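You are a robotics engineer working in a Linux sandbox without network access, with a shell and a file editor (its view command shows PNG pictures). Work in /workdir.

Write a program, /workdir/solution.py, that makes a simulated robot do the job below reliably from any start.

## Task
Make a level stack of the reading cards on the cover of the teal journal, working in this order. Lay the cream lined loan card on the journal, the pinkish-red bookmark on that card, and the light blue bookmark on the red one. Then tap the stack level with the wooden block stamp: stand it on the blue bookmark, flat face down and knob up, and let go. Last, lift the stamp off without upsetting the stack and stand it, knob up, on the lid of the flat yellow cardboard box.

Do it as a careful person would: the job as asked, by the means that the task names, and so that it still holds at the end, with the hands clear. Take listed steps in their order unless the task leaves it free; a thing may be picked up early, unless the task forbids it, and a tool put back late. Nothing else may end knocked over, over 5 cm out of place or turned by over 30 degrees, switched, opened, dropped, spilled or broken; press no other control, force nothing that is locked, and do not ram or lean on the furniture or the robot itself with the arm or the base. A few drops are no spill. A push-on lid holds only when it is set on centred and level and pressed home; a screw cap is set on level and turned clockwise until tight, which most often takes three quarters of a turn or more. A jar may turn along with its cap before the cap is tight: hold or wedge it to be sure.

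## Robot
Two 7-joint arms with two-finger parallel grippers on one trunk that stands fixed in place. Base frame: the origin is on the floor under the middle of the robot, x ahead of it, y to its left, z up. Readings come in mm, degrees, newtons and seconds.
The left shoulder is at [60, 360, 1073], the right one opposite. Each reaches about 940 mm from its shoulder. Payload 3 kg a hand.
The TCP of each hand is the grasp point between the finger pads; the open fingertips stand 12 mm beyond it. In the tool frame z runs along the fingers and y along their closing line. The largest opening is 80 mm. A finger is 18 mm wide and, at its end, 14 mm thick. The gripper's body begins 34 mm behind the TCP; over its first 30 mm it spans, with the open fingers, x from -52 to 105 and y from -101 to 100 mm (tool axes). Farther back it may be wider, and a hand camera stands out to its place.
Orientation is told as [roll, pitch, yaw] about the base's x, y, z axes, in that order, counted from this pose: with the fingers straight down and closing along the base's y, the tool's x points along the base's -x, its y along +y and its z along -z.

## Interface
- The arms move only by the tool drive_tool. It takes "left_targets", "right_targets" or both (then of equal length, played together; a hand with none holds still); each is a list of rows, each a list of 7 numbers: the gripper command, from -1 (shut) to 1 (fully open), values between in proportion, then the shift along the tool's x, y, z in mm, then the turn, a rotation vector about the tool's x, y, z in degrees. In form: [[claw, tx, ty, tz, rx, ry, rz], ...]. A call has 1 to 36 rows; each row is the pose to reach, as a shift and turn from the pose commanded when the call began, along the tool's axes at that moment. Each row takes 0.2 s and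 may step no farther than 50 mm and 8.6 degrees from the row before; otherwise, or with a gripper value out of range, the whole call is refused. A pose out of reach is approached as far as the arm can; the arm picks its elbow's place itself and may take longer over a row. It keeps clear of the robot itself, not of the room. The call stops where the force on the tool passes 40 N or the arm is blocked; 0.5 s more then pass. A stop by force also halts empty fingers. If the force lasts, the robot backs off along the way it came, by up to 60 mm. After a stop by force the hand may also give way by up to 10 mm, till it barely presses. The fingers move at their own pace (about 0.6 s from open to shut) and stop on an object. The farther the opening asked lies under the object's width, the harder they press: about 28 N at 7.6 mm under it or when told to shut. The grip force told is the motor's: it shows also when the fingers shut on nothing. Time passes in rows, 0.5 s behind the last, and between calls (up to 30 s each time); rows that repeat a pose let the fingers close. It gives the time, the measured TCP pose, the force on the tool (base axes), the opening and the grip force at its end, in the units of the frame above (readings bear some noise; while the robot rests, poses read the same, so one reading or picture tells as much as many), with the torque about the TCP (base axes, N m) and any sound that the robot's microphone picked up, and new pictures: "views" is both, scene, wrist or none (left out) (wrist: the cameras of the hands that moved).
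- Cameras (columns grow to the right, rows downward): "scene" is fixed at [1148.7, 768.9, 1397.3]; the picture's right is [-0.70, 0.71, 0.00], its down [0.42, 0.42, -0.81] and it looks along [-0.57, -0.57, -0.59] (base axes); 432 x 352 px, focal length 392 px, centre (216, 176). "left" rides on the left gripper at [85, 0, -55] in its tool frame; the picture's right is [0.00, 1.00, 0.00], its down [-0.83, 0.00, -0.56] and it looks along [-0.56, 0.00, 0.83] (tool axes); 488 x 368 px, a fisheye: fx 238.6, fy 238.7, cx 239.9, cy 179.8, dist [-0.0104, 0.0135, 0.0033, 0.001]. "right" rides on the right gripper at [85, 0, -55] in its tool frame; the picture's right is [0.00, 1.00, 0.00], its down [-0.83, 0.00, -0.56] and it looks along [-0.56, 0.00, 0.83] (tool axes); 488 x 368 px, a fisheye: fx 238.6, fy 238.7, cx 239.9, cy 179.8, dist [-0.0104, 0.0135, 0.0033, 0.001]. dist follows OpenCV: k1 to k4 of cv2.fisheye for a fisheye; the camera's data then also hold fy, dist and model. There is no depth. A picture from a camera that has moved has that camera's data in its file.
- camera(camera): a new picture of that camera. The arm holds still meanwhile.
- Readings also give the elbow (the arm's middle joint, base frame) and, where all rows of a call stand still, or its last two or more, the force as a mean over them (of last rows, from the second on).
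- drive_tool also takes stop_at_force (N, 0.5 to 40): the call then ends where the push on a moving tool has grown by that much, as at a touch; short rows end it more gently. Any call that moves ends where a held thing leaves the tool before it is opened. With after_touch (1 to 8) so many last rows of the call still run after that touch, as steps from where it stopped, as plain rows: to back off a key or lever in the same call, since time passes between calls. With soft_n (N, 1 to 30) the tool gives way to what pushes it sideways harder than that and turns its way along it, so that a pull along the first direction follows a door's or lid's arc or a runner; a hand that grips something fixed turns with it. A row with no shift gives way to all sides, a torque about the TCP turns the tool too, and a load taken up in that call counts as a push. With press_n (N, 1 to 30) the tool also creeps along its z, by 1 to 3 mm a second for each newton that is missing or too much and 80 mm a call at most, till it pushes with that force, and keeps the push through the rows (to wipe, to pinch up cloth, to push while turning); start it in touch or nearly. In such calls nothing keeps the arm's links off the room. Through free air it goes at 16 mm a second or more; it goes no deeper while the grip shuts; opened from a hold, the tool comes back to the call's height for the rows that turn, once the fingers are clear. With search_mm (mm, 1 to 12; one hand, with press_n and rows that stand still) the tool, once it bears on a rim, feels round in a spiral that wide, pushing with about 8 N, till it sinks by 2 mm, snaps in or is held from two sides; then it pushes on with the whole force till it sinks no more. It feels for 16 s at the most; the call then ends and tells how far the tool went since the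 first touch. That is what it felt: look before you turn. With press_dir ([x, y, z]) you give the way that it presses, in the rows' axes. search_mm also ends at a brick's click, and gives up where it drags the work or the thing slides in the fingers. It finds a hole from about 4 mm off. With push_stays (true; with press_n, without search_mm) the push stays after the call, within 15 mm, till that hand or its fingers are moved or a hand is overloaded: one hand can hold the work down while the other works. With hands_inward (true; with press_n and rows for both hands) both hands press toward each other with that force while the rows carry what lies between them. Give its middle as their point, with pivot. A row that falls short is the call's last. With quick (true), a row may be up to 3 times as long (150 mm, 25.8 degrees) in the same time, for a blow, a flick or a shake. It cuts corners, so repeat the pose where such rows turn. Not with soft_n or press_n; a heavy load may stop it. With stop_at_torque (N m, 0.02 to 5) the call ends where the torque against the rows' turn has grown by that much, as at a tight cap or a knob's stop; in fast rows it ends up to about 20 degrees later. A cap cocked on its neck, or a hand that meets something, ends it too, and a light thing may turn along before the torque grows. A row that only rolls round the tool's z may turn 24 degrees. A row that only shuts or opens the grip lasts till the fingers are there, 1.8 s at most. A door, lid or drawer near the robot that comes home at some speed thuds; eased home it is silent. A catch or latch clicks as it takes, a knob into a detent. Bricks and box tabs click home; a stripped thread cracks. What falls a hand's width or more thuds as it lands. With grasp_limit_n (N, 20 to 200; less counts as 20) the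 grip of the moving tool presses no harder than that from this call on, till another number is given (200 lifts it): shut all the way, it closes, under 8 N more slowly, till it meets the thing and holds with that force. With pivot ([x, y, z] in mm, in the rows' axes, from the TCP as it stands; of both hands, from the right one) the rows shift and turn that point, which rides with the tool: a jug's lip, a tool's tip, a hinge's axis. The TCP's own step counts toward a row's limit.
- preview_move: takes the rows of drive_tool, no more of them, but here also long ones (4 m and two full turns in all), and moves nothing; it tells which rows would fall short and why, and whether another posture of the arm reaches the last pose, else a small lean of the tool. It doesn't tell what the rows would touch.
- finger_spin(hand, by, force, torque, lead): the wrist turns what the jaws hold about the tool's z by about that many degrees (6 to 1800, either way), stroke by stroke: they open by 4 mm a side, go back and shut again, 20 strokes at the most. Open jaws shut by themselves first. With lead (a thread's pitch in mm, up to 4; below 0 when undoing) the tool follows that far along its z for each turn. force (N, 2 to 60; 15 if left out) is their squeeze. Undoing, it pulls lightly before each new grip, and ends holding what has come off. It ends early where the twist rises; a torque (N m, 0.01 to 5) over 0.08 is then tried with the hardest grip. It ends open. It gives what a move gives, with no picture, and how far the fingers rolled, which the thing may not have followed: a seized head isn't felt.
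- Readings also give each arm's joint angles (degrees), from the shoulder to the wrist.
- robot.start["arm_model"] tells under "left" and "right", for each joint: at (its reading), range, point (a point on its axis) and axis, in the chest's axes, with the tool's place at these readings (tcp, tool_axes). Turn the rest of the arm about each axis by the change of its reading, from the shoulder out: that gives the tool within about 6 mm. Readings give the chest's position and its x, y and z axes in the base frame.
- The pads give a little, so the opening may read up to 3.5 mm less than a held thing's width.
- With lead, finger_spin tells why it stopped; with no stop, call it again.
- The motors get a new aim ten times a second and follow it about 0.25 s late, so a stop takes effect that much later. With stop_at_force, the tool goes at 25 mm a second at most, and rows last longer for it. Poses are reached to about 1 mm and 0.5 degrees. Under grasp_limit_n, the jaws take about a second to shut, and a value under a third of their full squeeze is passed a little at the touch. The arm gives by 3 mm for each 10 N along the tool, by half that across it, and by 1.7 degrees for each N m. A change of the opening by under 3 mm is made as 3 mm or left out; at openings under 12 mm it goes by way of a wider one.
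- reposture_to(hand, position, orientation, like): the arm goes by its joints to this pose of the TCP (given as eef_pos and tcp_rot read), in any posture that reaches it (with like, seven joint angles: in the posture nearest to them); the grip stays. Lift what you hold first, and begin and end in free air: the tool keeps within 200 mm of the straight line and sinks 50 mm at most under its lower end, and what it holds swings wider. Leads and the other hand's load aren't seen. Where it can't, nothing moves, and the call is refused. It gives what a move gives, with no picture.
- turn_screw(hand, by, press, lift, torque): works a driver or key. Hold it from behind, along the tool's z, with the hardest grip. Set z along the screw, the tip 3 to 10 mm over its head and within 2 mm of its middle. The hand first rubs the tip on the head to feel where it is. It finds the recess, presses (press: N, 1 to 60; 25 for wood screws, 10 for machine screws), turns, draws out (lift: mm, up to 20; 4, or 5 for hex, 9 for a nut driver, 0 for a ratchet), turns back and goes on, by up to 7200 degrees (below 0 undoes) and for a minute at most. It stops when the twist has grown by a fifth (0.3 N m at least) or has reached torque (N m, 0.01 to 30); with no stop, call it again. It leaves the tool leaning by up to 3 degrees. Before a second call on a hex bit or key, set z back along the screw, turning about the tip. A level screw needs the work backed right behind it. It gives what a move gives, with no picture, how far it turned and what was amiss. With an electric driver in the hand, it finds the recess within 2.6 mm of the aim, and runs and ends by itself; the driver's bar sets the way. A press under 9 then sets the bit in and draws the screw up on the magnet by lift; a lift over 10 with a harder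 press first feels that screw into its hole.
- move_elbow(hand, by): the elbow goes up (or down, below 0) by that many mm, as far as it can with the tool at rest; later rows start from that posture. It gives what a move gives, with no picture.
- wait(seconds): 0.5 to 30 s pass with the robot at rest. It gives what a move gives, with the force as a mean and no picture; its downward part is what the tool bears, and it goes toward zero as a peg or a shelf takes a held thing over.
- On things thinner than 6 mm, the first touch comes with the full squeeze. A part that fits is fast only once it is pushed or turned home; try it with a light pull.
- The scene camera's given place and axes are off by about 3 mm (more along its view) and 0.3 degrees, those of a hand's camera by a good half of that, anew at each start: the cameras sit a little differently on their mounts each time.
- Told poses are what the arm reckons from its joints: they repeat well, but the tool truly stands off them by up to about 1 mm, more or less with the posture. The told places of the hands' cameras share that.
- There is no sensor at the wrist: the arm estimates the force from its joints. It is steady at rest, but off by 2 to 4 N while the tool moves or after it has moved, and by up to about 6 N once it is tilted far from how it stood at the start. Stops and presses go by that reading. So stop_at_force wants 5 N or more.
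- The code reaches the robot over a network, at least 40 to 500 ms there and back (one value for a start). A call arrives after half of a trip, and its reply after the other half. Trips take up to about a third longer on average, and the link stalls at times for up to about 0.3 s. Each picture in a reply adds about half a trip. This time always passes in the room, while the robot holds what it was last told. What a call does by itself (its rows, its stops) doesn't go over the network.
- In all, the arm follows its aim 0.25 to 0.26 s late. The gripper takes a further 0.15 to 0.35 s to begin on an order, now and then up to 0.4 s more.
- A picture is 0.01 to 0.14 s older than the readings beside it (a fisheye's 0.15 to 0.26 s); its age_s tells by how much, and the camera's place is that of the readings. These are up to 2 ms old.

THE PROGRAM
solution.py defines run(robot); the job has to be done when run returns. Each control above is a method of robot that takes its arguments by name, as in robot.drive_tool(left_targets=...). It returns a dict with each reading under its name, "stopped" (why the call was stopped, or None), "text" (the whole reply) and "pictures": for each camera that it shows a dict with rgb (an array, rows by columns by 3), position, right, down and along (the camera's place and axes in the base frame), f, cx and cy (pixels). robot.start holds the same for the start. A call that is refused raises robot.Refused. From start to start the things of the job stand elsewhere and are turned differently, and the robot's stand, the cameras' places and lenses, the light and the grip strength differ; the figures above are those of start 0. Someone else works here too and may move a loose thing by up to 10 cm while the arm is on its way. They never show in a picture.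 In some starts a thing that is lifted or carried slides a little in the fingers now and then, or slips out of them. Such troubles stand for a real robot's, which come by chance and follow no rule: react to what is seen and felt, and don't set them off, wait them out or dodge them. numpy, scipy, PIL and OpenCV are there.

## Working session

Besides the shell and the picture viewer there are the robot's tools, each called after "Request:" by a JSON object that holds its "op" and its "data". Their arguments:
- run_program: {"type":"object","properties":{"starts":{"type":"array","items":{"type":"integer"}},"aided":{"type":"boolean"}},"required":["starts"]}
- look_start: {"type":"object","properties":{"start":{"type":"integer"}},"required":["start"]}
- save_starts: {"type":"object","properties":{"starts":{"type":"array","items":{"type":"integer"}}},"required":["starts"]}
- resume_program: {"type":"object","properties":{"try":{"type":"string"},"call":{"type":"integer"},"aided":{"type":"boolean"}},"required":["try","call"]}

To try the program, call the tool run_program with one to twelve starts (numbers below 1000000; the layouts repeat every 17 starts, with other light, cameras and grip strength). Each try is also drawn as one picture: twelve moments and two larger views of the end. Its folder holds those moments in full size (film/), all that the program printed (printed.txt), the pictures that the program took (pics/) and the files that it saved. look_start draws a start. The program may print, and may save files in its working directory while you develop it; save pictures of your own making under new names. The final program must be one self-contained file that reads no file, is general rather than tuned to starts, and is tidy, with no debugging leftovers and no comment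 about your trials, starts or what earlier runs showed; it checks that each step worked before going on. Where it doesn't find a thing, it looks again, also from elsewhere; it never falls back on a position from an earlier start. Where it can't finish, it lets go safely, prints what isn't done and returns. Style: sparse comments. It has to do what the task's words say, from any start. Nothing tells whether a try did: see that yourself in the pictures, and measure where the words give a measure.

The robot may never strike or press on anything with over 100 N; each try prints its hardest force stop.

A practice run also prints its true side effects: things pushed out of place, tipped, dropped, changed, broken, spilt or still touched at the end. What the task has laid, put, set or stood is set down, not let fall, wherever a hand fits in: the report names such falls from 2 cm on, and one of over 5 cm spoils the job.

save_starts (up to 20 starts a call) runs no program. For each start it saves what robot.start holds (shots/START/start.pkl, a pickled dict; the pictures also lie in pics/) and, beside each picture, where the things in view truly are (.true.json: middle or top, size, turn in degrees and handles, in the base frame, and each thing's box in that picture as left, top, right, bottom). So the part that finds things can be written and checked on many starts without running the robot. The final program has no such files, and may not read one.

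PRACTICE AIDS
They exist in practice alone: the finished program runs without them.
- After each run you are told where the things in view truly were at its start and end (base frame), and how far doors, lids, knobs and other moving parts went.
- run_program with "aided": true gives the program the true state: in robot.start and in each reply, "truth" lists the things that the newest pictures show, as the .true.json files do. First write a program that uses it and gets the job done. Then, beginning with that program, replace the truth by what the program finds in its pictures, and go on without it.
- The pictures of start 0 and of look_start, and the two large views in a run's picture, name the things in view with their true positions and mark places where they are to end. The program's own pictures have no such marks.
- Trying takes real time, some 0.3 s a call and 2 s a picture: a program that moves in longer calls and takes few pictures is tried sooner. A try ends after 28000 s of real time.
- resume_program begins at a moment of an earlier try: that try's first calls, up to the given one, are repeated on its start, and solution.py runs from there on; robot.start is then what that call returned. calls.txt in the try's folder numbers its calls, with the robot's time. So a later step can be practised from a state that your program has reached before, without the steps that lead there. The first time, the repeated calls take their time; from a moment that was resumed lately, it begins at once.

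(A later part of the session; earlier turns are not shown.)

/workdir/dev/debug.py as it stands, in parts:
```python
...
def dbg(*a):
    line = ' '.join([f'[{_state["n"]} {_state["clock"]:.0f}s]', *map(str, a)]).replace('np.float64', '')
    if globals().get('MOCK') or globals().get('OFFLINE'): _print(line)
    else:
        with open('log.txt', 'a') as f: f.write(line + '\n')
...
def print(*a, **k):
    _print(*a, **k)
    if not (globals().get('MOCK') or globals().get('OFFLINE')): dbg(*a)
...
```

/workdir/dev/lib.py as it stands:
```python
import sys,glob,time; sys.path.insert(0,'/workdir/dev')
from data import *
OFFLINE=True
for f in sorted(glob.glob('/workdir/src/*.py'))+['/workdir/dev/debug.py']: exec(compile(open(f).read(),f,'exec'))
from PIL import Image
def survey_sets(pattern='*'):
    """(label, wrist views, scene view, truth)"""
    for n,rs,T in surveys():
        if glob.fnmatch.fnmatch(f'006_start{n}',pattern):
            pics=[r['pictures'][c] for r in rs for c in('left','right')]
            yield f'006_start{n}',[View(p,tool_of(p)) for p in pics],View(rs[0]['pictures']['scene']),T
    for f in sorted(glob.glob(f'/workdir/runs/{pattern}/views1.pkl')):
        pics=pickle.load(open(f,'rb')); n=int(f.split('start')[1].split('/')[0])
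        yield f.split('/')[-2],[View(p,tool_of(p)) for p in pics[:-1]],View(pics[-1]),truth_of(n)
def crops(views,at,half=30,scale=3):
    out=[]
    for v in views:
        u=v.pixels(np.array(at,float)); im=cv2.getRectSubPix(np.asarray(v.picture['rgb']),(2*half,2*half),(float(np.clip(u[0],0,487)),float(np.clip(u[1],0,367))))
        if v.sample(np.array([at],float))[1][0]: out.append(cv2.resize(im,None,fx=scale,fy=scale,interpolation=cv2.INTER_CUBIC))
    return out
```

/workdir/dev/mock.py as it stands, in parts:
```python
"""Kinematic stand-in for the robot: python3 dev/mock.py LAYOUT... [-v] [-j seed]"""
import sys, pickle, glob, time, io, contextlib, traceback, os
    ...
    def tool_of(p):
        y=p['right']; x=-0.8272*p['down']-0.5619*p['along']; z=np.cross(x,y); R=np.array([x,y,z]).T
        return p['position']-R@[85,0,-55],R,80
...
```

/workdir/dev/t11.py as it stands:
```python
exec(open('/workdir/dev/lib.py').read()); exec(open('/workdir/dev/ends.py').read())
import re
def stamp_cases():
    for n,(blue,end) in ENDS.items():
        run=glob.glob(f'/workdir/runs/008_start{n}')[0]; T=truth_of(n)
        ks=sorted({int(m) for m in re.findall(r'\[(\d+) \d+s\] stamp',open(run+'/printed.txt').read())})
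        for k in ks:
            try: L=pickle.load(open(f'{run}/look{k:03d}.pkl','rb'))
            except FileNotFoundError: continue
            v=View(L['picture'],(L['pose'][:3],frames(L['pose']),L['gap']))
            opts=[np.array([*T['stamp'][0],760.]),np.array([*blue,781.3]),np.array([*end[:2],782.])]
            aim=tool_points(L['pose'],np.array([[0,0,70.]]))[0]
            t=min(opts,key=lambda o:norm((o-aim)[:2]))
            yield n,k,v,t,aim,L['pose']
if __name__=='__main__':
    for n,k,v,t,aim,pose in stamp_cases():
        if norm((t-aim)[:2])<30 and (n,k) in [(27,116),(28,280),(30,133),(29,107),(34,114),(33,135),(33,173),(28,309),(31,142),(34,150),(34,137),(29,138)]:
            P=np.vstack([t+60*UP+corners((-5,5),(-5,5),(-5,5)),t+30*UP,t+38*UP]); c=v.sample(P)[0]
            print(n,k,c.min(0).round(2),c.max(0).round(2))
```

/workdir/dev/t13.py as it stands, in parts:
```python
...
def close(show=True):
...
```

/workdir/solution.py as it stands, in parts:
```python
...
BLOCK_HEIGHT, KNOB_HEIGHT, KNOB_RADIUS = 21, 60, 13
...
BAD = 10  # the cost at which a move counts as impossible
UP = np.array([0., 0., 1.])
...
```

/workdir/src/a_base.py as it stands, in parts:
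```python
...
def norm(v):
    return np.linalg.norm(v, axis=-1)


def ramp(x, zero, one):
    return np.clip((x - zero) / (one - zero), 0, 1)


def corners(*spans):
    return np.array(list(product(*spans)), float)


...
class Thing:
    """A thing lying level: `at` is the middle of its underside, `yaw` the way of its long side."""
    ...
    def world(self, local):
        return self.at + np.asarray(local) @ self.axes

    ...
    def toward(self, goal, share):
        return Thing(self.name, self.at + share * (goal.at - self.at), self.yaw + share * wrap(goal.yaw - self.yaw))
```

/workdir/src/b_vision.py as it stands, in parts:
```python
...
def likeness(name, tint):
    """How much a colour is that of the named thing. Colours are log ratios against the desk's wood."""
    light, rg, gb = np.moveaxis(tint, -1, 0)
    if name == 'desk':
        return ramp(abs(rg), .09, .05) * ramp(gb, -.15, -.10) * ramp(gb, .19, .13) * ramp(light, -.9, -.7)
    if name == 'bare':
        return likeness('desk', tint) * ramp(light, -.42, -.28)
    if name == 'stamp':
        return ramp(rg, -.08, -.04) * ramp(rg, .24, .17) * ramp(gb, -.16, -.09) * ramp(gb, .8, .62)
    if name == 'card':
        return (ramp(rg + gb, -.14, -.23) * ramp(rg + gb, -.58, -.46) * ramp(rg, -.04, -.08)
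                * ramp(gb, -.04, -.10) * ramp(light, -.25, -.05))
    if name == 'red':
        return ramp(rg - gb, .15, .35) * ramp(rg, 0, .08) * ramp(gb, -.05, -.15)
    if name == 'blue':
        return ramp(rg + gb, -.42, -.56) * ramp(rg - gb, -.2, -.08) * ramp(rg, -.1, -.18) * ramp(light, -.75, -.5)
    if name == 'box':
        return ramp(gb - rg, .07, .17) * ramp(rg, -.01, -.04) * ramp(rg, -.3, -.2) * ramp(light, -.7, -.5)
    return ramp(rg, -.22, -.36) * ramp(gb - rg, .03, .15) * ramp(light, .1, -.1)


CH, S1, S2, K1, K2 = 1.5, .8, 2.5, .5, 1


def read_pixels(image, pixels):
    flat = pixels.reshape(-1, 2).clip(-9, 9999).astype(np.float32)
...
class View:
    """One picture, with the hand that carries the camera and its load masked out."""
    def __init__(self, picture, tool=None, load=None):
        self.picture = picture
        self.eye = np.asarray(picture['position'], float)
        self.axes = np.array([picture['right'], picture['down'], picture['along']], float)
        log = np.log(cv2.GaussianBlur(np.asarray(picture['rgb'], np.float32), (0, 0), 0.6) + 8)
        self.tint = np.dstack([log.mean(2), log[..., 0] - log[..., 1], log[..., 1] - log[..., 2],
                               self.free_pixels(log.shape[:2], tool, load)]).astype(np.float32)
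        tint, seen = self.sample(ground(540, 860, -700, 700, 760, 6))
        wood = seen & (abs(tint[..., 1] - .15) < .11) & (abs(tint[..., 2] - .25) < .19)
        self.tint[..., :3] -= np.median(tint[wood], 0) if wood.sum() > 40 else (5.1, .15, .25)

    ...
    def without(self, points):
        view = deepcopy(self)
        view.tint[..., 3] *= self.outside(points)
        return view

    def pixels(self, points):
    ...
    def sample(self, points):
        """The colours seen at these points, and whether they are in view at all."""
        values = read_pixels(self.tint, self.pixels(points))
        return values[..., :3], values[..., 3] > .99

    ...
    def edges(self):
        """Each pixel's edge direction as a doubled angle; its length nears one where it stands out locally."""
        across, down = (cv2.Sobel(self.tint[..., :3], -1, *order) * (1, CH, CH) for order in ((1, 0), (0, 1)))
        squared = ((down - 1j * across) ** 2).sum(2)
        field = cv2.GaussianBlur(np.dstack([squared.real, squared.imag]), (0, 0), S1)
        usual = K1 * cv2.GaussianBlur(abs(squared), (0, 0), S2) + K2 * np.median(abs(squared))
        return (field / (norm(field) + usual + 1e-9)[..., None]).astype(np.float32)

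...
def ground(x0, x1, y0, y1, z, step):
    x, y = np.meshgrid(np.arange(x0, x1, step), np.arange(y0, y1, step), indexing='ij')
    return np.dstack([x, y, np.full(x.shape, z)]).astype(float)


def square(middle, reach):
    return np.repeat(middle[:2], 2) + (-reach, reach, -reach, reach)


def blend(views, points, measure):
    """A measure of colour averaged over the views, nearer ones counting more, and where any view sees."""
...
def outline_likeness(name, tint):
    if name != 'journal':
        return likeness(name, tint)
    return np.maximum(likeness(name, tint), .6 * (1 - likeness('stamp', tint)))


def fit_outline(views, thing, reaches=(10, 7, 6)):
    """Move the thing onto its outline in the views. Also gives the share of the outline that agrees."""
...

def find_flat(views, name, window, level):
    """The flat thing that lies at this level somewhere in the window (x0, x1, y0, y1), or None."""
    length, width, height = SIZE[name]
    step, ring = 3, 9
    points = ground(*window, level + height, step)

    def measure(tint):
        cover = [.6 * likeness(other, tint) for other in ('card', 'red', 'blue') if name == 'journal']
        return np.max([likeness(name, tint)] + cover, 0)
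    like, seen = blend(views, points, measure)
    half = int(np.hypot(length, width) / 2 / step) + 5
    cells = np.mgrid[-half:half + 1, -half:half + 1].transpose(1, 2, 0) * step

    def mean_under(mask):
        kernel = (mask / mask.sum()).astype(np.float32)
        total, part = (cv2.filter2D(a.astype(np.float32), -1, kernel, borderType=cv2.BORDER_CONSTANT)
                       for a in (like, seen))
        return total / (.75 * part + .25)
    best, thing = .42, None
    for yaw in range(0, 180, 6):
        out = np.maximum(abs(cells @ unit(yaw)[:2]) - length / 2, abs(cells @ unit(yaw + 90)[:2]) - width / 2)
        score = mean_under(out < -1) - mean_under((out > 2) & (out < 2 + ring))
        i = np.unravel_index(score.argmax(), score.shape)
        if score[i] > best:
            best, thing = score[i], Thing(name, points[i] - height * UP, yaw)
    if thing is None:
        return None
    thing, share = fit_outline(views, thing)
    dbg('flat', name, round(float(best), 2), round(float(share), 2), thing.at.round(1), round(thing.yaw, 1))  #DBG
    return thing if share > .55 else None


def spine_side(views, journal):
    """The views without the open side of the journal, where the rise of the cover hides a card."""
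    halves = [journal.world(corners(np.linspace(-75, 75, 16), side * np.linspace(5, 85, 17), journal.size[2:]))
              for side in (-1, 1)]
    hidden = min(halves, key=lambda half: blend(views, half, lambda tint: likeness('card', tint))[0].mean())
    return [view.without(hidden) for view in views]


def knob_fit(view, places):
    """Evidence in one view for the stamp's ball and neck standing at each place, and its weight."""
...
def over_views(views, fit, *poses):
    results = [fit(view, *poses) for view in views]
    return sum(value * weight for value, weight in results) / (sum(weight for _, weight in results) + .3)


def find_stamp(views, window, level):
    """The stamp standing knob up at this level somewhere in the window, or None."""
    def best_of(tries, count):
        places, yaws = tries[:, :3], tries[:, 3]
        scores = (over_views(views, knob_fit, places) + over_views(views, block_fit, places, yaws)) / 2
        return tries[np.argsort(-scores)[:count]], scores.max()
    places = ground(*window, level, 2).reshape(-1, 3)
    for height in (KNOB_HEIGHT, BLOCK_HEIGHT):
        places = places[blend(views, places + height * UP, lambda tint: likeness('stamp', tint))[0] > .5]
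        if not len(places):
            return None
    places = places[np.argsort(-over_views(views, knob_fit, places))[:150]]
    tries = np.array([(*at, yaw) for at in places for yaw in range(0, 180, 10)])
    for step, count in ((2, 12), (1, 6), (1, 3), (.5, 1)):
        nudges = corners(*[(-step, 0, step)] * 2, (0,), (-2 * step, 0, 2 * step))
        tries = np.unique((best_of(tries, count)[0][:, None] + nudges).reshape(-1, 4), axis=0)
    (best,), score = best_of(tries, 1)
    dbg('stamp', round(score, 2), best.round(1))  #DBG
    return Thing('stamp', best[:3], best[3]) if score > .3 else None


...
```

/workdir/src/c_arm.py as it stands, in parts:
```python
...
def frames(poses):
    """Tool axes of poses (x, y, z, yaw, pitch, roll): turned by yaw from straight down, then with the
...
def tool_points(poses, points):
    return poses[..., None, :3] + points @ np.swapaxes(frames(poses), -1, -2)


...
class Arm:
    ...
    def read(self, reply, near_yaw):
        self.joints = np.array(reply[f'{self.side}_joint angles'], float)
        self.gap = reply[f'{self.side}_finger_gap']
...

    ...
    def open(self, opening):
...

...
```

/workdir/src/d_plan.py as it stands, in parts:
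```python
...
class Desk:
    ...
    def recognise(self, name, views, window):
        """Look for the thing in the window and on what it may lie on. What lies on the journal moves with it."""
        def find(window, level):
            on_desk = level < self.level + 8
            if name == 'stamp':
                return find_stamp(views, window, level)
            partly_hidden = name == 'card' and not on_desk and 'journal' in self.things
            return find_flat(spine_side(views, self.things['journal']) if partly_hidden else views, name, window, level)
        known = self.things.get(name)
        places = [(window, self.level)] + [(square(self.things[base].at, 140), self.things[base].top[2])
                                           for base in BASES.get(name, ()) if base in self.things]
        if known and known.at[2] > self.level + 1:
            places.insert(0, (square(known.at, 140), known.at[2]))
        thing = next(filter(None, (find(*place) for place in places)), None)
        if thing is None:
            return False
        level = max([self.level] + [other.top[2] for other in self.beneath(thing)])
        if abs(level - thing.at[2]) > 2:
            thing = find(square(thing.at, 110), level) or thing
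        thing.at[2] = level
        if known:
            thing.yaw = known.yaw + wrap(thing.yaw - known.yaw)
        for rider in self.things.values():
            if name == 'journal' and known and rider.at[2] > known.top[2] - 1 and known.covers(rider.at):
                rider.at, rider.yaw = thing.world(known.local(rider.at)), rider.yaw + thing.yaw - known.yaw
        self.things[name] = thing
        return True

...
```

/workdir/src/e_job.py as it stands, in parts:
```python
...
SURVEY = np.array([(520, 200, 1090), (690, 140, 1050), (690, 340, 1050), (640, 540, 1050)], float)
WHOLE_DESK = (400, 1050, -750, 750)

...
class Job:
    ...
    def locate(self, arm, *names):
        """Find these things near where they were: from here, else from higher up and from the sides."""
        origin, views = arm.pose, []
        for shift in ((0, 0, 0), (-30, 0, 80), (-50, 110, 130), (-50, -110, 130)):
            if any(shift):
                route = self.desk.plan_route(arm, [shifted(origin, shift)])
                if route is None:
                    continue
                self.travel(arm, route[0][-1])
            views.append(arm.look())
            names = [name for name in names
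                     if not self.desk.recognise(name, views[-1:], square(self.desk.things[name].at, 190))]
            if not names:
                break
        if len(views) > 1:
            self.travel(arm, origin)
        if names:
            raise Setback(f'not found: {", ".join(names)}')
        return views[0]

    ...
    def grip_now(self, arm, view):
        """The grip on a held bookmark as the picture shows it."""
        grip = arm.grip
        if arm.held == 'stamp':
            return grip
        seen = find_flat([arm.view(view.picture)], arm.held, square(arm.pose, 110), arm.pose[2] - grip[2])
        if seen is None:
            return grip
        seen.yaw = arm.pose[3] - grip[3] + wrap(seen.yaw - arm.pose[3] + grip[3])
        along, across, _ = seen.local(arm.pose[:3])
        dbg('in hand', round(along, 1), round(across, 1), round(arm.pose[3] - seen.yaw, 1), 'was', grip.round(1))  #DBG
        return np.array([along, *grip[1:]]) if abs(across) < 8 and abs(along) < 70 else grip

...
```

```bash
cd /workdir && cat > /tmp/e1.py <<'E'
base=dict(BLOCK_HEIGHT=21,KNOB_HEIGHT=60,KNOB_RADIUS=13,NECK_RADIUS=7,CH=1.5,S1=.8,S2=2.5,K1=.5,K2=1)
import os
T=[('BLOCK_HEIGHT',20),('BLOCK_HEIGHT',22),('BLOCK_HEIGHT',23),('KNOB_HEIGHT',59),('KNOB_HEIGHT',61),('KNOB_RADIUS',12.5),('KNOB_RADIUS',13.5),('NECK_RADIUS',6.5),('NECK_RADIUS',7.5)] if os.environ['P']=='0' else [('CH',1),('CH',2.5),('S1',.5),('S1',1.2),('S2',5),('K1',.15),('K1',1),('K2',.3),('K2',3)]
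for k,v in T:
    globals().update(base); globals()[k]=v; print(k,v,end=': '); close(False)
E
export OMP_NUM_THREADS=1; P=0 python3 dev/t13.py "$(cat /tmp/e1.py)" > /tmp/0.txt & P=1 python3 dev/t13.py "$(cat /tmp/e1.py)"; wait; cat /tmp/0.txt
```

```text
CH 1: true min 0.33 mean 0.500 err mean 3.4 max 10 false max 0.26 mean 0.20
CH 2.5: true min 0.30 mean 0.505 err mean 3.6 max 10 false max 0.27 mean 0.20
S1 0.5: true min 0.32 mean 0.507 err mean 3.5 max 10 false max 0.27 mean 0.20
S1 1.2: true min 0.33 mean 0.493 err mean 3.4 max 9 false max 0.26 mean 0.20
S2 5: true min 0.33 mean 0.513 err mean 3.4 max 10 false max 0.27 mean 0.21
K1 0.15: true min 0.43 mean 0.630 err mean 3.5 max 10 false max 0.32 mean 0.25
K1 1: true min 0.25 mean 0.401 err mean 3.5 max 10 false max 0.21 mean 0.16
K2 0.3: true min 0.35 mean 0.524 err mean 3.5 max 10 false max 0.28 mean 0.23
K2 3: true min 0.28 mean 0.470 err mean 3.4 max 10 false max 0.26 mean 0.17
BLOCK_HEIGHT 20: true min 0.35 mean 0.512 err mean 3.8 max 10 false max 0.27 mean 0.20
BLOCK_HEIGHT 22: true min 0.32 mean 0.492 err mean 3.3 max 9 false max 0.26 mean 0.20
BLOCK_HEIGHT 23: true min 0.32 mean 0.474 err mean 3.2 max 9 false max 0.26 mean 0.20
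KNOB_HEIGHT 59: true min 0.32 mean 0.499 err mean 3.8 max 10 false max 0.26 mean 0.20
KNOB_HEIGHT 61: true min 0.34 mean 0.497 err mean 3.3 max 9 false max 0.27 mean 0.20
KNOB_RADIUS 12.5: true min 0.33 mean 0.498 err mean 3.5 max 10 false max 0.27 mean 0.20
KNOB_RADIUS 13.5: true min 0.32 mean 0.490 err mean 3.5 max 10 false max 0.26 mean 0.20
NECK_RADIUS 6.5: true min 0.33 mean 0.505 err mean 3.4 max 10 false max 0.26 mean 0.20
NECK_RADIUS 7.5: true min 0.32 mean 0.499 err mean 3.5 max 9 false max 0.26 mean 0.20
```

```bash
cd /workdir && python3 - <<'E'
def sub(f,a,b):
    s=open(f).read(); assert s.count(a)==1,(f,a,s.count(a)); open(f,'w').write(s.replace(a,b))
f='src/b_vision.py'
sub(f,"CH, S1, S2, K1, K2 = 1.5, .8, 2.5, .5, 1\n\n\n","")
sub(f,"(1, CH, CH)","(1, 1.5, 1.5)"); sub(f,"(0, 0), S1)","(0, 0), .8)")
sub(f,"K1 * cv2.GaussianBlur(abs(squared), (0, 0), S2) + K2 * np.median(abs(squared))",".15 * cv2.GaussianBlur(abs(squared), (0, 0), 3) + np.median(abs(squared))")
sub(f,"""    places = ground(*window, level, 2).reshape(-1, 3)
    for height in (KNOB_HEIGHT, BLOCK_HEIGHT):
        places = places[blend(views, places + height * UP, lambda tint: likeness('stamp', tint))[0] > .5]
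        if not len(places):
            return None
    places = places[np.argsort(-over_views(views, knob_fit, places))[:150]]
""","""    places = ground(*window, level, 2 if len(views) < 4 else 3).reshape(-1, 3)
    for height in (KNOB_HEIGHT, BLOCK_HEIGHT):
        places = places[blend(views, places + height * UP, lambda tint: likeness('stamp', tint))[0] > .5]
        if not len(places):
            return None
    places = places[np.argsort(-over_views(views, knob_fit, places))[:200]]
""")
sub(f,"""    results = [fit(view, *poses) for view in views]
    return sum(value * weight for value, weight in results) / (sum(weight for _, weight in results) + .3)
""","""    total, weights = np.zeros((2, len(poses[0])))
    for view in views:
        near = view.sample(poses[0])[1] & (view.weight(poses[0]) > .3)
        if near.any():
            value, weight = fit(view, *[part[near] for part in poses])
            total[near] += value * weight
            weights[near] += weight
    return total / (weights + .15)
""")
sub(f,"if score > .3 else None","if score > (.35 if len(views) < 4 else .3) else None")
sub('src/d_plan.py',"""        if known:
            thing.yaw""","""        if known and name == 'stamp' and norm(thing.at - known.at) < 13:
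            # A low view tells little about how far off it stands.
            sight = views[-1].eye - thing.top
            thing.at = known.toward(thing, (sight[2] / norm(sight)) ** 2).at
        if known:
            thing.yaw""")
E
OMP_NUM_THREADS=1 python3 dev/t13.py 'close(False); far()'
cat > dev/t14.py <<'E'
exec(open('/workdir/dev/lib.py').read())
rows=[]
for run,k,at in (('008_start32',1,(842,-377,782)),('008_start28',3,(708,-252,782))):
    pics=pickle.load(open(f'/workdir/runs/{run}/views{k}.pkl','rb')); V=[View(p,tool_of(p)) for p in pics[:-1]]
    V=sorted([v for v in V if v.sample(np.array([at],float))[1][0]],key=lambda v:norm(v.eye-at))[:5]
    a=crops(V,at,45,3); b=[]
    for v in V:
        u=v.pixels(np.array(at,float)); l=cv2.getRectSubPix((likeness('box',v.tint[...,:3])*255).astype(np.uint8),(90,90),tuple(map(float,u)))
        b.append(cv2.cvtColor(cv2.resize(l,None,fx=3,fy=3),cv2.COLOR_GRAY2RGB)); print(run,np.median(v.sample(at+corners(range(-25,26,5),range(-25,26,5),(0,)))[0],0).round(2))
    for r in (a,b): rows.append(np.hstack((r+[r[0]*0]*5)[:5]))
Image.fromarray(np.vstack(rows)).save('/workdir/dev/o.png')
E
python3 dev/t14.py
```

```text
true min 0.45 mean 0.662 err mean 3.5 max 10 false max 0.34 mean 0.26
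17 0.53 e2 f0.35 [ 936. -126.] 2.4s | 18 0.51 e0 f0.27 [ 966. -431.] 2.2s | 19 0.54 e0 f0.29 [ 910. -173.] 2.2s | 20 0.62 e7 f0.31 [ 848. -345.] 1.9s | 21 0.52 e3 f0.28 [1006. -382.] 2.2s | 22 0.57 e2 f0.26 [ 507. -738.] 2.2s | 23 0.47 e2 f0.29 [ 914. -449.] 2.5s | 24 0.55 e2 f0.32 [ 908. -157.] 2.3s | 25 0.53 e2 f0.28 [ 986. -416.] 2.4s | 26 0.54 e2 f0.24 [ 986. -471.] 2.2s | 27 0.52 e3 f0.28 [951. 382.] 2.4s | 28 0.56 e2 f0.28 [ 980. -319.] 2.3s | 29 0.55 e3 f0.25 [ 982. -465.] 2.4s | 30 0.48 e3 f0.25 [546. 732.] 2.4s | 31 0.54 e2 f0.29 [1016. -374.] 2.3s | 32 0.47 e1 f0.22 [538. 162.] 2.1s | 33 0.51 e7 f0.25 [620. 635.] 2.2s | 34 0.58 e0 f0.22 [531. 713.] 2.2s | 008_start32 [-0.27 -0.04  0.35]
008_start32 [ 0.29 -0.13 -0.18]
008_start32 [-0.3  -0.05  0.39]
008_start32 [-0.34 -0.02  0.42]
008_start32 [-0.37 -0.03  0.42]
008_start28 [ 0.12 -0.09  0.06]
008_start28 [ 0.16 -0.11 -0.06]
008_start28 [ 0.17 -0.09 -0.1 ]
008_start28 [ 0.05 -0.08  0.13]
008_start28 [-0.03 -0.08  0.21]
```

View /workdir/dev/o.png

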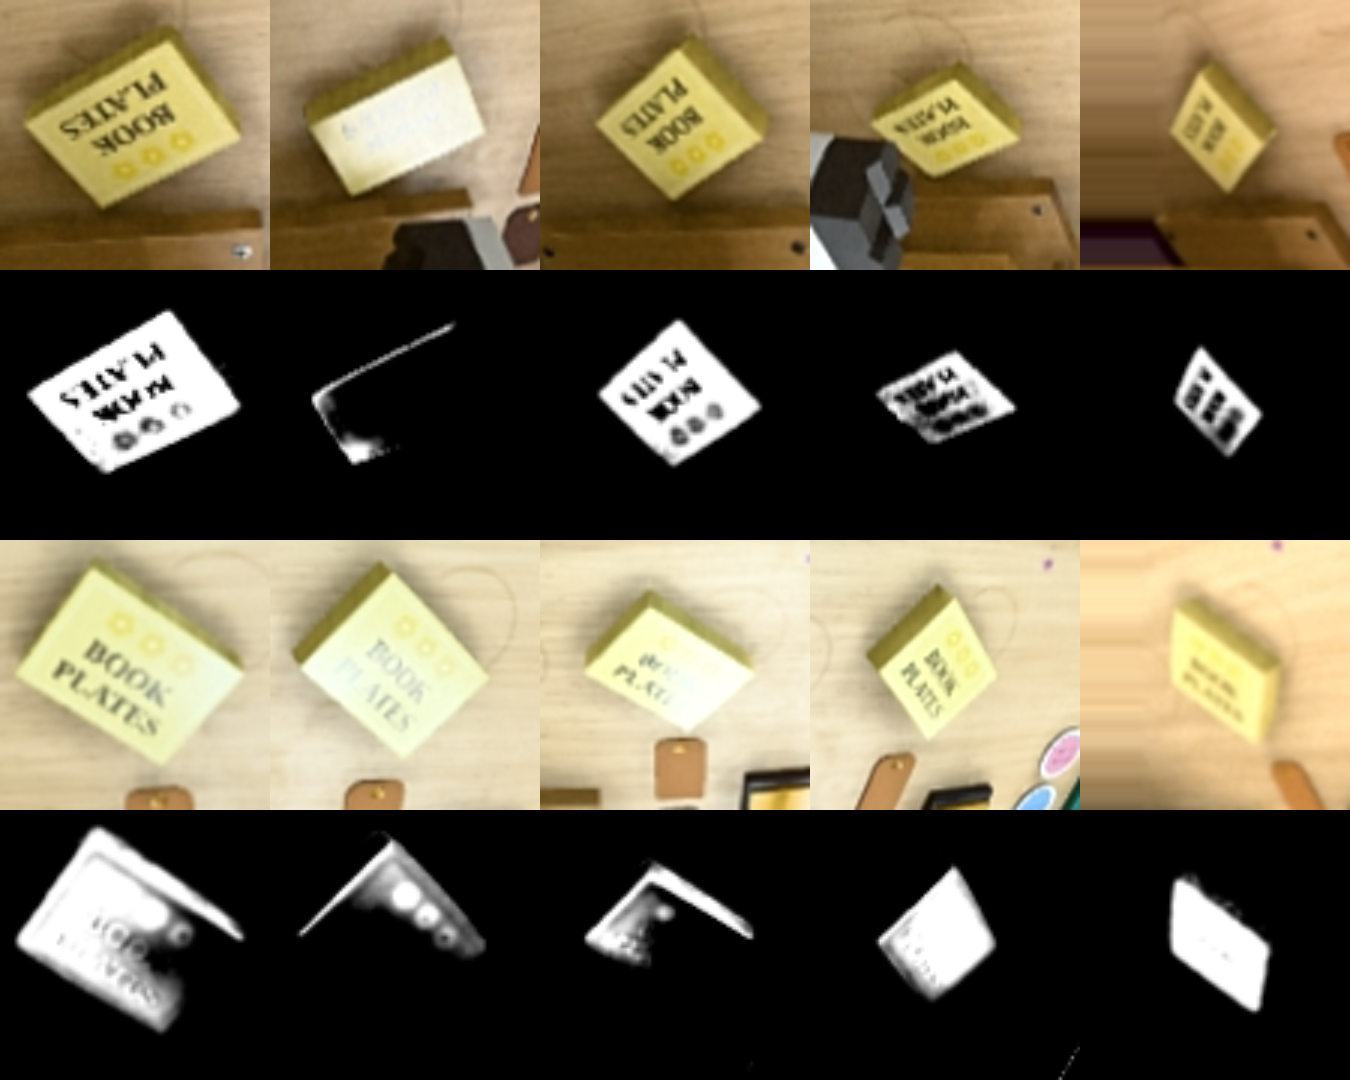

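```bash
cd /workdir && python3 - <<'E'
def sub(f,a,b):
    s=open(f).read(); assert s.count(a)==1,(f,a,s.count(a)); open(f,'w').write(s.replace(a,b))
f='src/b_vision.py'
sub(f,"if score > (.35 if len(views) < 4 else .3) else None","if score > .38 else None")
sub(f,"ramp(gb - rg, .07, .17) * ramp(rg, -.01, -.04) * ramp(rg, -.3, -.2) * ramp(light, -.7, -.5)","ramp(gb - rg, .05, .15) * ramp(gb - 4.5 * rg, .2, .33) * ramp(rg, -.3, -.2) * ramp(light, -1.6, -1.3)")
sub(f,"""def find_flat(views, name, window, level):
    \"\"\"The flat thing that lies at this level somewhere in the window (x0, x1, y0, y1), or None.\"\"\"
""","""def match_flat(views, name, window, level):
""")
sub(f,"""    if thing is None:
        return None
    thing, share = fit_outline(views, thing)
    dbg('flat', name, round(float(best), 2), round(float(share), 2), thing.at.round(1), round(thing.yaw, 1))  #DBG
    return thing if share > .55 else None
""","""    if thing is None:
        return 0, None
    thing, share = fit_outline(views, thing)
    dbg('flat', name, round(float(best), 2), round(float(share), 2), thing.at.round(1), round(thing.yaw, 1))  #DBG
    return (best * share, thing) if share > .55 else (0, None)


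def find_flat(views, name, window, level):
    \"\"\"The flat thing that lies at this level somewhere in the window (x0, x1, y0, y1), or None.
    Glare may spoil some of the views, so they are also tried one by one.\"\"\"
    thing = match_flat(views, name, window, level)[1]
    if thing or len(views) == 1:
        return thing
    score, thing = max((match_flat([view], name, window, level) for view in views), key=lambda match: match[0])
    return thing if score > .5 else None
""")
sub('src/d_plan.py',"""        known = self.things.get(name)
        places =""","""        known = self.things.get(name)
        if name != 'stamp' and 'stamp' in self.things:
            stamp = self.things['stamp']
            outline = np.vstack([corners((-.5, .5), (-.5, .5), (0, .3)), corners((-.2, .2), (-.4, .4), (1,))])
            views = [view.without(stamp.world(outline * stamp.size)) for view in views]
        places =""")
sub('dev/mock.py',"        self.picture = picture\n","        self.picture = picture; self.eye = np.array(picture['position'])\n    def without(self, p): return self\n")
E
cat > dev/t15.py <<'E'
exec(open('/workdir/dev/lib.py').read())
got=[]; dbg=lambda *a: got.append(a)
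names=sys.argv[2].split(',')
for lab,V,S,T in survey_sets(sys.argv[1]):
    out=[]
    for name in names:
        got.clear(); s,t=match_flat(V,name,WHOLE_DESK,760.); g=got[0] if got else (0,0,0,0)
        single=[match_flat([v],name,WHOLE_DESK,760.) for v in V]
        ok=[s for s,t in single if t and norm(t.at[:2]-T[name][0])<15]; bad=[s for s,t in single if t and norm(t.at[:2]-T[name][0])>=15]
        out.append('%s %.2f/%.2f e%s s%.2f'%(name[:2],g[2],g[3],t and round(norm(t.at[:2]-T[name][0])),max(ok or [0]))+(' BAD%.2f'%max(bad) if bad else ''))
    print(lab[-2:],' | '.join(out).replace('0.','.'))
E
export OMP_NUM_THREADS=1; python3 dev/t15.py '008*' box,journal,card,red,blue > /tmp/0.txt & python3 dev/t15.py '00[67]*' box,journal,card,red,blue; wait; cat /tmp/0.txt
```

```text
17 bo .47/.84 e6 s.92 | jo .93/.99 e1 s.99 | ca .98/1.00 e1 s.98 | re .83/.87 e5 s.91 BAD.28 | bl .91/1.00 e5 s.95
18 bo .64/.93 e3 s.94 | jo .90/1.00 e1 s.98 | ca .98/1.00 e2 s1.00 | re .88/.98 e2 s.94 BAD.34 | bl .85/.99 e3 s.92 BAD.33
19 bo .74/1.00 e5 s.91 | jo .95/.84 e1 s.99 BAD.88 | ca .93/.91 e0 s.99 BAD.90 | re .81/.95 e4 s.89 BAD.55 | bl .87/.99 e4 s.93
20 bo .79/.95 e1 s.96 | jo .91/.91 e4 s.98 | ca .93/.94 e5 s.99 | re .86/1.00 e2 s.91 | bl .77/.95 e1 s.87
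21 bo .84/.98 e1 s.98 | jo .94/.99 e2 s.98 | ca .96/.99 e4 s.98 | re .83/.98 e3 s.91 | bl .88/.98 e2 s.94
22 bo .70/.98 e2 s.89 | jo .97/.99 e1 s.99 | ca .99/1.00 e1 s1.00 | re .89/1.00 e2 s.91 BAD.45 | bl .91/1.00 e3 s.92
23 bo .66/.91 e2 s.85 | jo .76/.85 e1 s.90 | ca .94/.99 e3 s.99 | re .89/.60 e679 s.91 BAD.57 | bl .85/.99 e2 s.93
24 bo .70/.98 e2 s.96 | jo .92/.96 e2 s.97 | ca .97/1.00 e4 s1.00 | re .89/.99 e2 s.93 | bl .90/1.00 e3 s.94
25 bo .75/.99 e2 s.96 | jo .94/.88 e1 s.94 | ca .97/1.00 e1 s.99 | re .91/1.00 e2 s.93 BAD.37 | bl .91/1.00 e1 s.94
26 bo .83/1.00 e1 s.99 | jo .92/.97 e2 s.97 | ca .96/.99 e3 s.98 | re .86/.97 e2 s.92 BAD.36 | bl .84/.99 e2 s.92 BAD.33
27 bo .79/.99 e1 s.99 | jo .94/.99 e3 s.99 | ca .96/.99 e3 s1.00 | re .87/1.00 e2 s.92 | bl .91/1.00 e2 s.95
28 bo .70/.93 e3 s.89 | jo .86/.97 e3 s.91 BAD.58 | ca .98/1.00 e1 s.98 | re .88/.99 e3 s.91 | bl .86/.99 e2 s.91
29 bo .78/1.00 e2 s.97 | jo .89/.94 e2 s.99 | ca .99/1.00 e3 s.99 | re .85/.96 e2 s.90 BAD.29 | bl .87/.94 e3 s.94 BAD.37
30 bo .81/1.00 e1 s.95 | jo .95/.99 e2 s.98 | ca .98/1.00 e3 s.99 BAD.44 | re .85/.99 e2 s.89 BAD.45 | bl .81/.87 e1 s.92
31 bo .73/.98 e3 s1.00 | jo .91/.98 e0 s.99 | ca .98/1.00 e1 s1.00 BAD.56 | re .87/.98 e1 s.93 | bl .90/.99 e2 s.92
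32 bo .52/.39 eNone s.77 BAD.40 | jo .87/.94 e1 s.94 BAD.46 | ca .95/1.00 e1 s.98 | re .87/1.00 e2 s.89 BAD.31 | bl .86/.99 e3 s.90
33 bo .77/1.00 e6 s1.00 | jo .88/.88 e4 s.90 | ca .91/.93 e2 s.99 | re .87/.96 e7 s.92 BAD.30 | bl .88/.98 e6 s.94
34 bo .70/.29 eNone s.90 | jo .94/.98 e2 s.99 | ca .97/1.00 e2 s.98 BAD.35 | re .89/.98 e1 s.91 | bl .92/1.00 e1 s.95
```

```bash
cd /workdir && cat > dev/t14.py <<'E'
exec(open('/workdir/dev/lib.py').read())
rows=[]
for pat,name,at in (('008_start32','box',(842,-377,782)),('008_start34','box',(787,-142,782)),('006_start23','red',None)):
    lab,V,S,T=next(survey_sets(pat)); s,t=match_flat(V,name,WHOLE_DESK,760.)
    if at is None: at=t.at
    V=sorted([v for v in V if v.sample(np.array([at],float))[1][0]],key=lambda v:norm(v.eye-at))[:6]
    a=crops(V,at,55,2); b=[]
    for v in V:
        u=v.pixels(np.array(at,float)); l=cv2.getRectSubPix((likeness(name,v.tint[...,:3])*255).astype(np.uint8),(110,110),tuple(map(float,u)))
        b.append(cv2.cvtColor(cv2.resize(l,None,fx=2,fy=2),cv2.COLOR_GRAY2RGB))
    for r in (a,b)[:1+(name=='box')]: rows.append(np.hstack((r+[r[0]*0]*6)[:6]))
Image.fromarray(np.vstack(rows)).save('/workdir/dev/o.png')
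lab,V,S,T=next(survey_sets('006_start19')); print(T['journal'],T['card']); dbg=lambda *a:0
for n in('journal','card'): print([(round(float(s),2),t and t.at[:2].round().tolist()) for s,t in (match_flat([v],n,WHOLE_DESK,760.) for v in V)])
E
python3 dev/t14.py
```

```text
[0 0s] flat box 0.52 0.39 [ 836.9 -395.9  760. ] 31.4
[0 0s] flat box 0.7 0.29 [ 955.8 -143.7  760. ] 5.5
[0 0s] flat red 0.89 0.6 [ 925.6 -731.6  760. ] 1.4
(array([583.,  38.]), -78.0) (array([608., 291.]), -142.0)
[(0.99, [584.0, 38.0]), (0.88, [582.0, 54.0]), (0.98, [584.0, 38.0]), (0.96, [582.0, 45.0]), (0.0, None), (0.0, None), (0.96, [585.0, 36.0]), (0.52, [581.0, 48.0]), (0.96, [584.0, 38.0]), (0.97, [580.0, 44.0])]
[(0.99, [608.0, 291.0]), (0.9, [609.0, 307.0]), (0.97, [607.0, 291.0]), (0.95, [607.0, 302.0]), (0.97, [608.0, 292.0]), (0.0, None), (0.98, [609.0, 290.0]), (0.0, None), (0.99, [608.0, 292.0]), (0.8, [607.0, 300.0])]
```

View /workdir/dev/o.png

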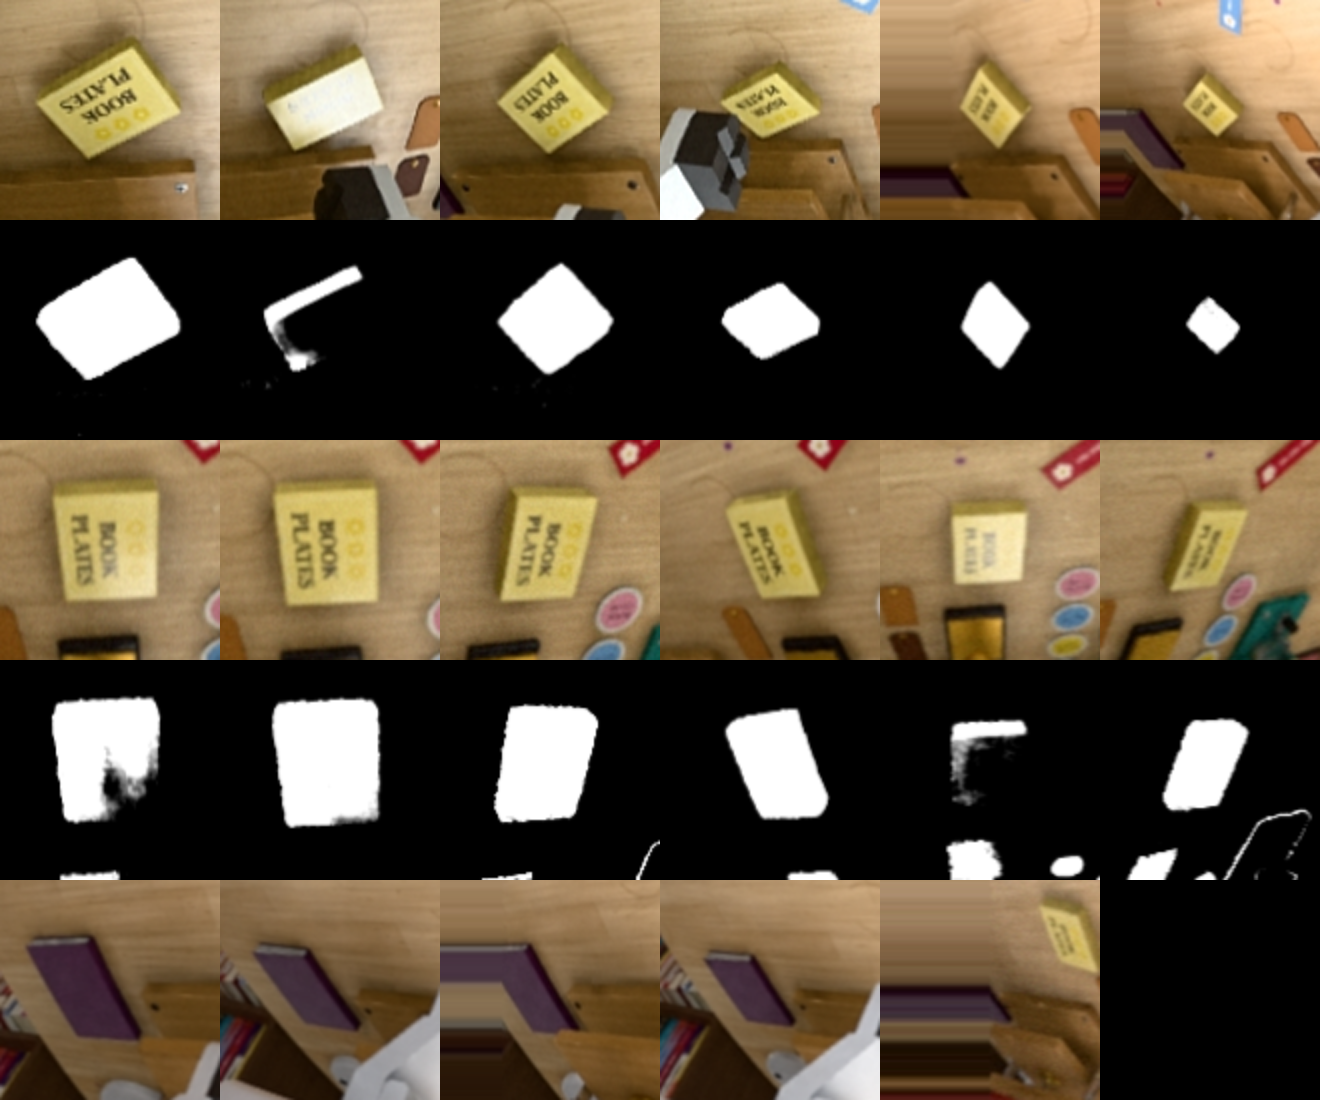

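```bash
cd /workdir && python3 - <<'E'
def sub(f,a,b):
    s=open(f).read(); assert s.count(a)==1,(f,a,s.count(a)); open(f,'w').write(s.replace(a,b))
f='src/b_vision.py'
sub(f,"""    points = ground(*window, level + height, step)
""","""    half = int(np.hypot(length, width) / 2 / step) + 5
    points = ground(*(window + half * step * np.array([-1, 1, -1, 1])), level + height / 2, step)
""")
sub(f,"""    half = int(np.hypot(length, width) / 2 / step) + 5
    cells""","    cells")
sub(f,"""        total, part = (cv2.filter2D(a.astype(np.float32), -1, kernel, borderType=cv2.BORDER_CONSTANT)
                       for a in (like, seen))
""","""        total, part = (cv2.matchTemplate(a.astype(np.float32), kernel, cv2.TM_CCORR) for a in (like, seen))
""")
sub(f,"Thing(name, points[i] - height * UP, yaw)","Thing(name, points[half:, half:][i] - height / 2 * UP, yaw)")
sub(f,"return (best * share, thing) if share > .55 else (0, None)","return (np.sqrt(best) * share, thing) if share > .55 else (0, None)")
sub(f,"""    thing = match_flat(views, name, window, level)[1]
    if thing or len(views) == 1:
        return thing
    score, thing = max((match_flat([view], name, window, level) for view in views), key=lambda match: match[0])
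    return thing if score > .5 else None
""","""    score, thing = match_flat(views, name, window, level)
    if score > .72 or len(views) == 1:
        return thing
    best, single = max((match_flat([view], name, window, level) for view in views), key=lambda match: match[0])
    return fit_outline(views, single)[0] if best > max(score, .65) else thing
""")
sub('src/e_job.py',"WHOLE_DESK = (400, 1050, -750, 750)","WHOLE_DESK = (440, 1020, -720, 720)")
sub('src/e_job.py',"square(self.desk.things[name].at, 190)","square(self.desk.things[name].at, 130)")
sub('src/e_job.py',"square(arm.pose, 110)","square(arm.pose, 70)")
f='src/d_plan.py'
sub(f,"square(self.things[base].at, 140)","square(self.things[base].at, 80)")
sub(f,"square(known.at, 140)","square(known.at, 50)")
sub(f,"square(thing.at, 110)","square(thing.at, 50)")
E
export OMP_NUM_THREADS=1; python3 dev/t15.py '008*' box,journal,card,red,blue > /tmp/0.txt & python3 dev/t15.py '00[67]*' box,journal,card,red,blue; wait; cat /tmp/0.txt
```

```text
17 bo .53/.43 eNone s.93 | jo .93/.99 e1 s.99 | ca .97/1.00 e1 s.99 | re .86/.87 e5 s.95 BAD.39 | bl .91/1.00 e5 s.97
18 bo .61/.93 e3 s.92 | jo .88/1.00 e1 s.98 | ca .98/1.00 e2 s1.00 | re .90/.98 e2 s.97 BAD.41 | bl .87/.99 e3 s.96 BAD.50
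19 bo .66/.42 eNone s.91 | jo .87/.84 e1 s.99 BAD.91 | ca .93/.91 e0 s1.00 BAD.95 | re .80/.95 e4 s.94 | bl .86/.99 e4 s.96
20 bo .76/.95 e1 s.94 | jo .77/.82 e3 s.97 BAD.83 | ca .92/.94 e5 s1.00 | re .85/1.00 e2 s.95 | bl .75/.95 e1 s.93
21 bo .80/.98 e1 s.98 | jo .87/.99 e2 s.99 | ca .95/.99 e4 s.99 | re .82/.98 e3 s.95 | bl .88/.98 e2 s.97
22 bo .64/.98 e2 s.88 BAD.58 | jo .91/.99 e1 s.98 | ca .98/1.00 e1 s1.00 | re .88/1.00 e2 s.95 BAD.60 | bl .90/1.00 e3 s.96
23 bo .62/.91 e2 s.90 | jo .78/.85 e1 s.94 | ca .95/.99 e3 s1.00 | re .86/.96 e2 s.95 | bl .87/.99 e2 s.96
24 bo .61/.98 e2 s.95 BAD.51 | jo .80/.97 e2 s.96 BAD.45 | ca .97/1.00 e4 s1.00 | re .87/.99 e2 s.97 | bl .89/1.00 e3 s.97
25 bo .66/.99 e2 s.94 BAD.55 | jo .84/.88 e1 s.95 BAD.48 | ca .97/1.00 e1 s1.00 | re .90/1.00 e2 s.97 BAD.51 | bl .90/1.00 e1 s.96
26 bo .75/1.00 e1 s.97 | jo .90/.97 e2 s.99 BAD.77 | ca .95/.99 e3 s.99 | re .87/.97 e2 s.96 BAD.47 | bl .86/.99 e2 s.96 BAD.52
27 bo .72/.99 e1 s.97 BAD.62 | jo .84/.99 e3 s.97 BAD.46 | ca .96/.99 e3 s1.00 | re .83/1.00 e2 s.96 | bl .87/1.00 e2 s.97
28 bo .68/.93 e3 s.90 BAD.73 | jo .86/.97 e3 s.94 BAD.45 | ca .97/1.00 e1 s.99 | re .89/.99 e3 s.96 | bl .86/.99 e2 s.95
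29 bo .76/1.00 e2 s.96 BAD.55 | jo .91/.94 e2 s.98 BAD.43 | ca .98/1.00 e3 s1.00 | re .85/.96 e2 s.95 BAD.40 | bl .88/.94 e3 s.97 BAD.52
30 bo .71/1.00 e1 s.92 BAD.59 | jo .89/.99 e2 s.98 BAD.49 | ca .98/1.00 e3 s1.00 | re .87/.99 e2 s.94 BAD.47 | bl .84/.87 e1 s.96
31 bo .65/.98 e3 s.96 BAD.52 | jo .88/.98 e0 s.99 | ca .99/1.00 e1 s1.00 BAD.69 | re .88/.98 e1 s.97 | bl .90/.99 e2 s.96
32 bo .52/.35 eNone s.85 | jo .85/.95 e1 s.97 BAD.71 | ca .96/1.00 e1 s.99 | re .86/1.00 e2 s.94 BAD.42 | bl .87/.99 e3 s.96
33 bo .72/1.00 e6 s.98 BAD.59 | jo .80/.88 e4 s.96 | ca .90/.93 e2 s.99 | re .88/.96 e7 s.95 | bl .90/.98 e6 s.97
34 bo .70/.39 eNone s.91 BAD.75 | jo .84/.98 e2 s.99 | ca .97/1.00 e2 s.99 BAD.45 | re .89/.98 e1 s.95 | bl .93/1.00 e1 s.97
```

```bash
cd /workdir && python3 - <<'E'
def sub(f,a,b):
    s=open(f).read(); assert s.count(a)==1,(f,a,s.count(a)); open(f,'w').write(s.replace(a,b))
f='src/b_vision.py'
sub(f,"level + height / 2, step)","level + height, step)")
sub(f,"[i] - height / 2 * UP","[i] - height * UP")
sub(f,"""    if name == 'box':
        return ramp(gb - rg, .05""","""    if name == 'box':
        return likeness('yellow', tint) * ramp(light, -.75, -.55) * ramp(gb, .95, .7)
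    if name == 'yellow':
        return ramp(gb - rg, .05""")
sub(f,"""        return likeness(name, tint)
    return np.maximum""","""        return likeness('yellow' if name == 'box' else name, tint)
    return np.maximum""")
E
export OMP_NUM_THREADS=1; python3 dev/t15.py '008*' box,journal > /tmp/0.txt & python3 dev/t15.py '00[67]*' box,journal; wait; cat /tmp/0.txt
cat > dev/t16.py <<'E'
"""Re-run every close-up flat search of the runs and show where the result differs from the log."""
exec(open('/workdir/dev/lib.py').read()); import re
got=[]; dbg=lambda *a: got.append(a); low={}
for run in sorted(glob.glob(f'/workdir/runs/{sys.argv[1]}')):
    text=open(run+('/log.txt' if glob.glob(run+'/log.txt') else '/printed.txt')).read()
    for k,name,sc,sh,at in re.findall(r'\[(\d+) \d+s\] flat (\w+) (\S+) (\S+) \[(.*?)\]',text):
        try: L=pickle.load(open(f'{run}/look{int(k):03d}.pkl','rb'))
        except FileNotFoundError: continue
        at=np.array(at.split(),float)
        if name=='card' and at[2]>770: continue
        v=View(L['picture'],(L['pose'][:3],frames(L['pose']),L['gap']),tool_points(L['pose'],L['load']) if L['held'] and L['held']!=name else None)
        got.clear(); t=find_flat([v],name,square(at,130),at[2])
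        if t: low.setdefault(name,[]).append(got[0][2:4])
        if t is None or norm(t.at-at)>2 or got[0][3]<.7: print(run[-2:],k,name,sc,sh,at,'->',got[0][2:] if got else None,'held',L['held'])
print({k:(len(v),np.min(v,0)) for k,v in low.items()})
E
python3 dev/t16.py '008*'
```

```text
17 bo .51/.84 e6 s.96 | jo .93/.99 e1 s.99
18 bo .67/.93 e3 s.97 | jo .90/1.00 e1 s.99
19 bo .78/1.00 e5 s.97 | jo .95/.84 e1 s.99 BAD.92
20 bo .81/.95 e1 s.98 | jo .91/.92 e4 s.99
21 bo .84/.98 e1 s.99 | jo .93/1.00 e2 s.99
22 bo .73/.98 e2 s.91 BAD.51 | jo .97/.99 e1 s.99
23 bo .68/.91 e2 s.92 | jo .75/.85 e1 s.95
24 bo .70/.98 e2 s.98 | jo .92/.97 e2 s.98
25 bo .77/.99 e2 s.98 | jo .94/.88 e2 s.93
26 bo .80/1.00 e1 s.97 | jo .92/.97 e2 s.99
27 bo .77/.99 e1 s.96 | jo .94/.99 e3 s1.00
28 bo .71/.93 e3 s.95 | jo .87/.97 e3 s.95 BAD.76
29 bo .76/1.00 e2 s.96 | jo .89/.94 e2 s1.00
30 bo .80/1.00 e1 s.96 | jo .94/.99 e2 s.99
31 bo .76/.98 e3 s.99 | jo .91/.98 e0 s.99
32 bo .67/.87 e3 s.94 | jo .87/.95 e1 s.97 BAD.60
33 bo .79/1.00 e6 s.99 | jo .89/.88 e4 s.97
34 bo .63/.91 e2 s.95 | jo .95/.98 e2 s1.00
29 95 blue 0.66 0.09 [691.  104.6 801.6] -> (0.66, 0.09, array([691. , 104.5, 801.6]), np.float64(163.3)) held blue
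29 138 box 0.53 0.34 [ 572.7 -325.8  760. ] -> (0.56, 0.38, array([ 574.8, -327.6,  760. ]), np.float64(52.1)) held None
30 155 box 0.83 0.85 [ 612.4 -251.3  759.6] -> (0.83, 1.0, array([ 612.7, -247.6,  759.6]), np.float64(171.7)) held stamp
31 99 red 0.75 0.5 [650.6 282.4 798.9] -> (0.76, 0.5, array([650.9, 282.1, 798.9]), np.float64(51.0)) held red
31 149 box 0.81 0.82 [717.6 -78.2 760.3] -> (0.83, 1.0, array([717.6, -74.3, 760.3]), np.float64(1.6)) held stamp
31 156 box 0.64 0.82 [717.4 -76.8 760.3] -> (0.67, 0.9, array([717.6, -74.3, 760.3]), np.float64(1.5)) held None
34 101 journal 0.5 0.34 [663.8 201.6 760.8] -> (0.5, 0.36, array([663.8, 201.5, 760.8]), np.float64(136.1)) held blue
34 143 box 0.68 0.63 [ 786.5 -139.8  760.8] -> (0.74, 1.0, array([ 786.2, -142.1,  760.8]), np.float64(2.6)) held stamp
34 150 box 0.47 0.44 [ 787.2 -140.1  760.8] -> (0.52, 0.33, array([ 785.6, -125.3,  760.8]), np.float64(3.2)) held None
{'card': (38, array([0.92, 0.83])), 'journal': (67, array([0.44, 0.73])), 'red': (20, array([0.49, 0.7 ])), 'blue': (27, array([0.77, 0.92])), 'box': (16, array([0.48, 0.83]))}
```

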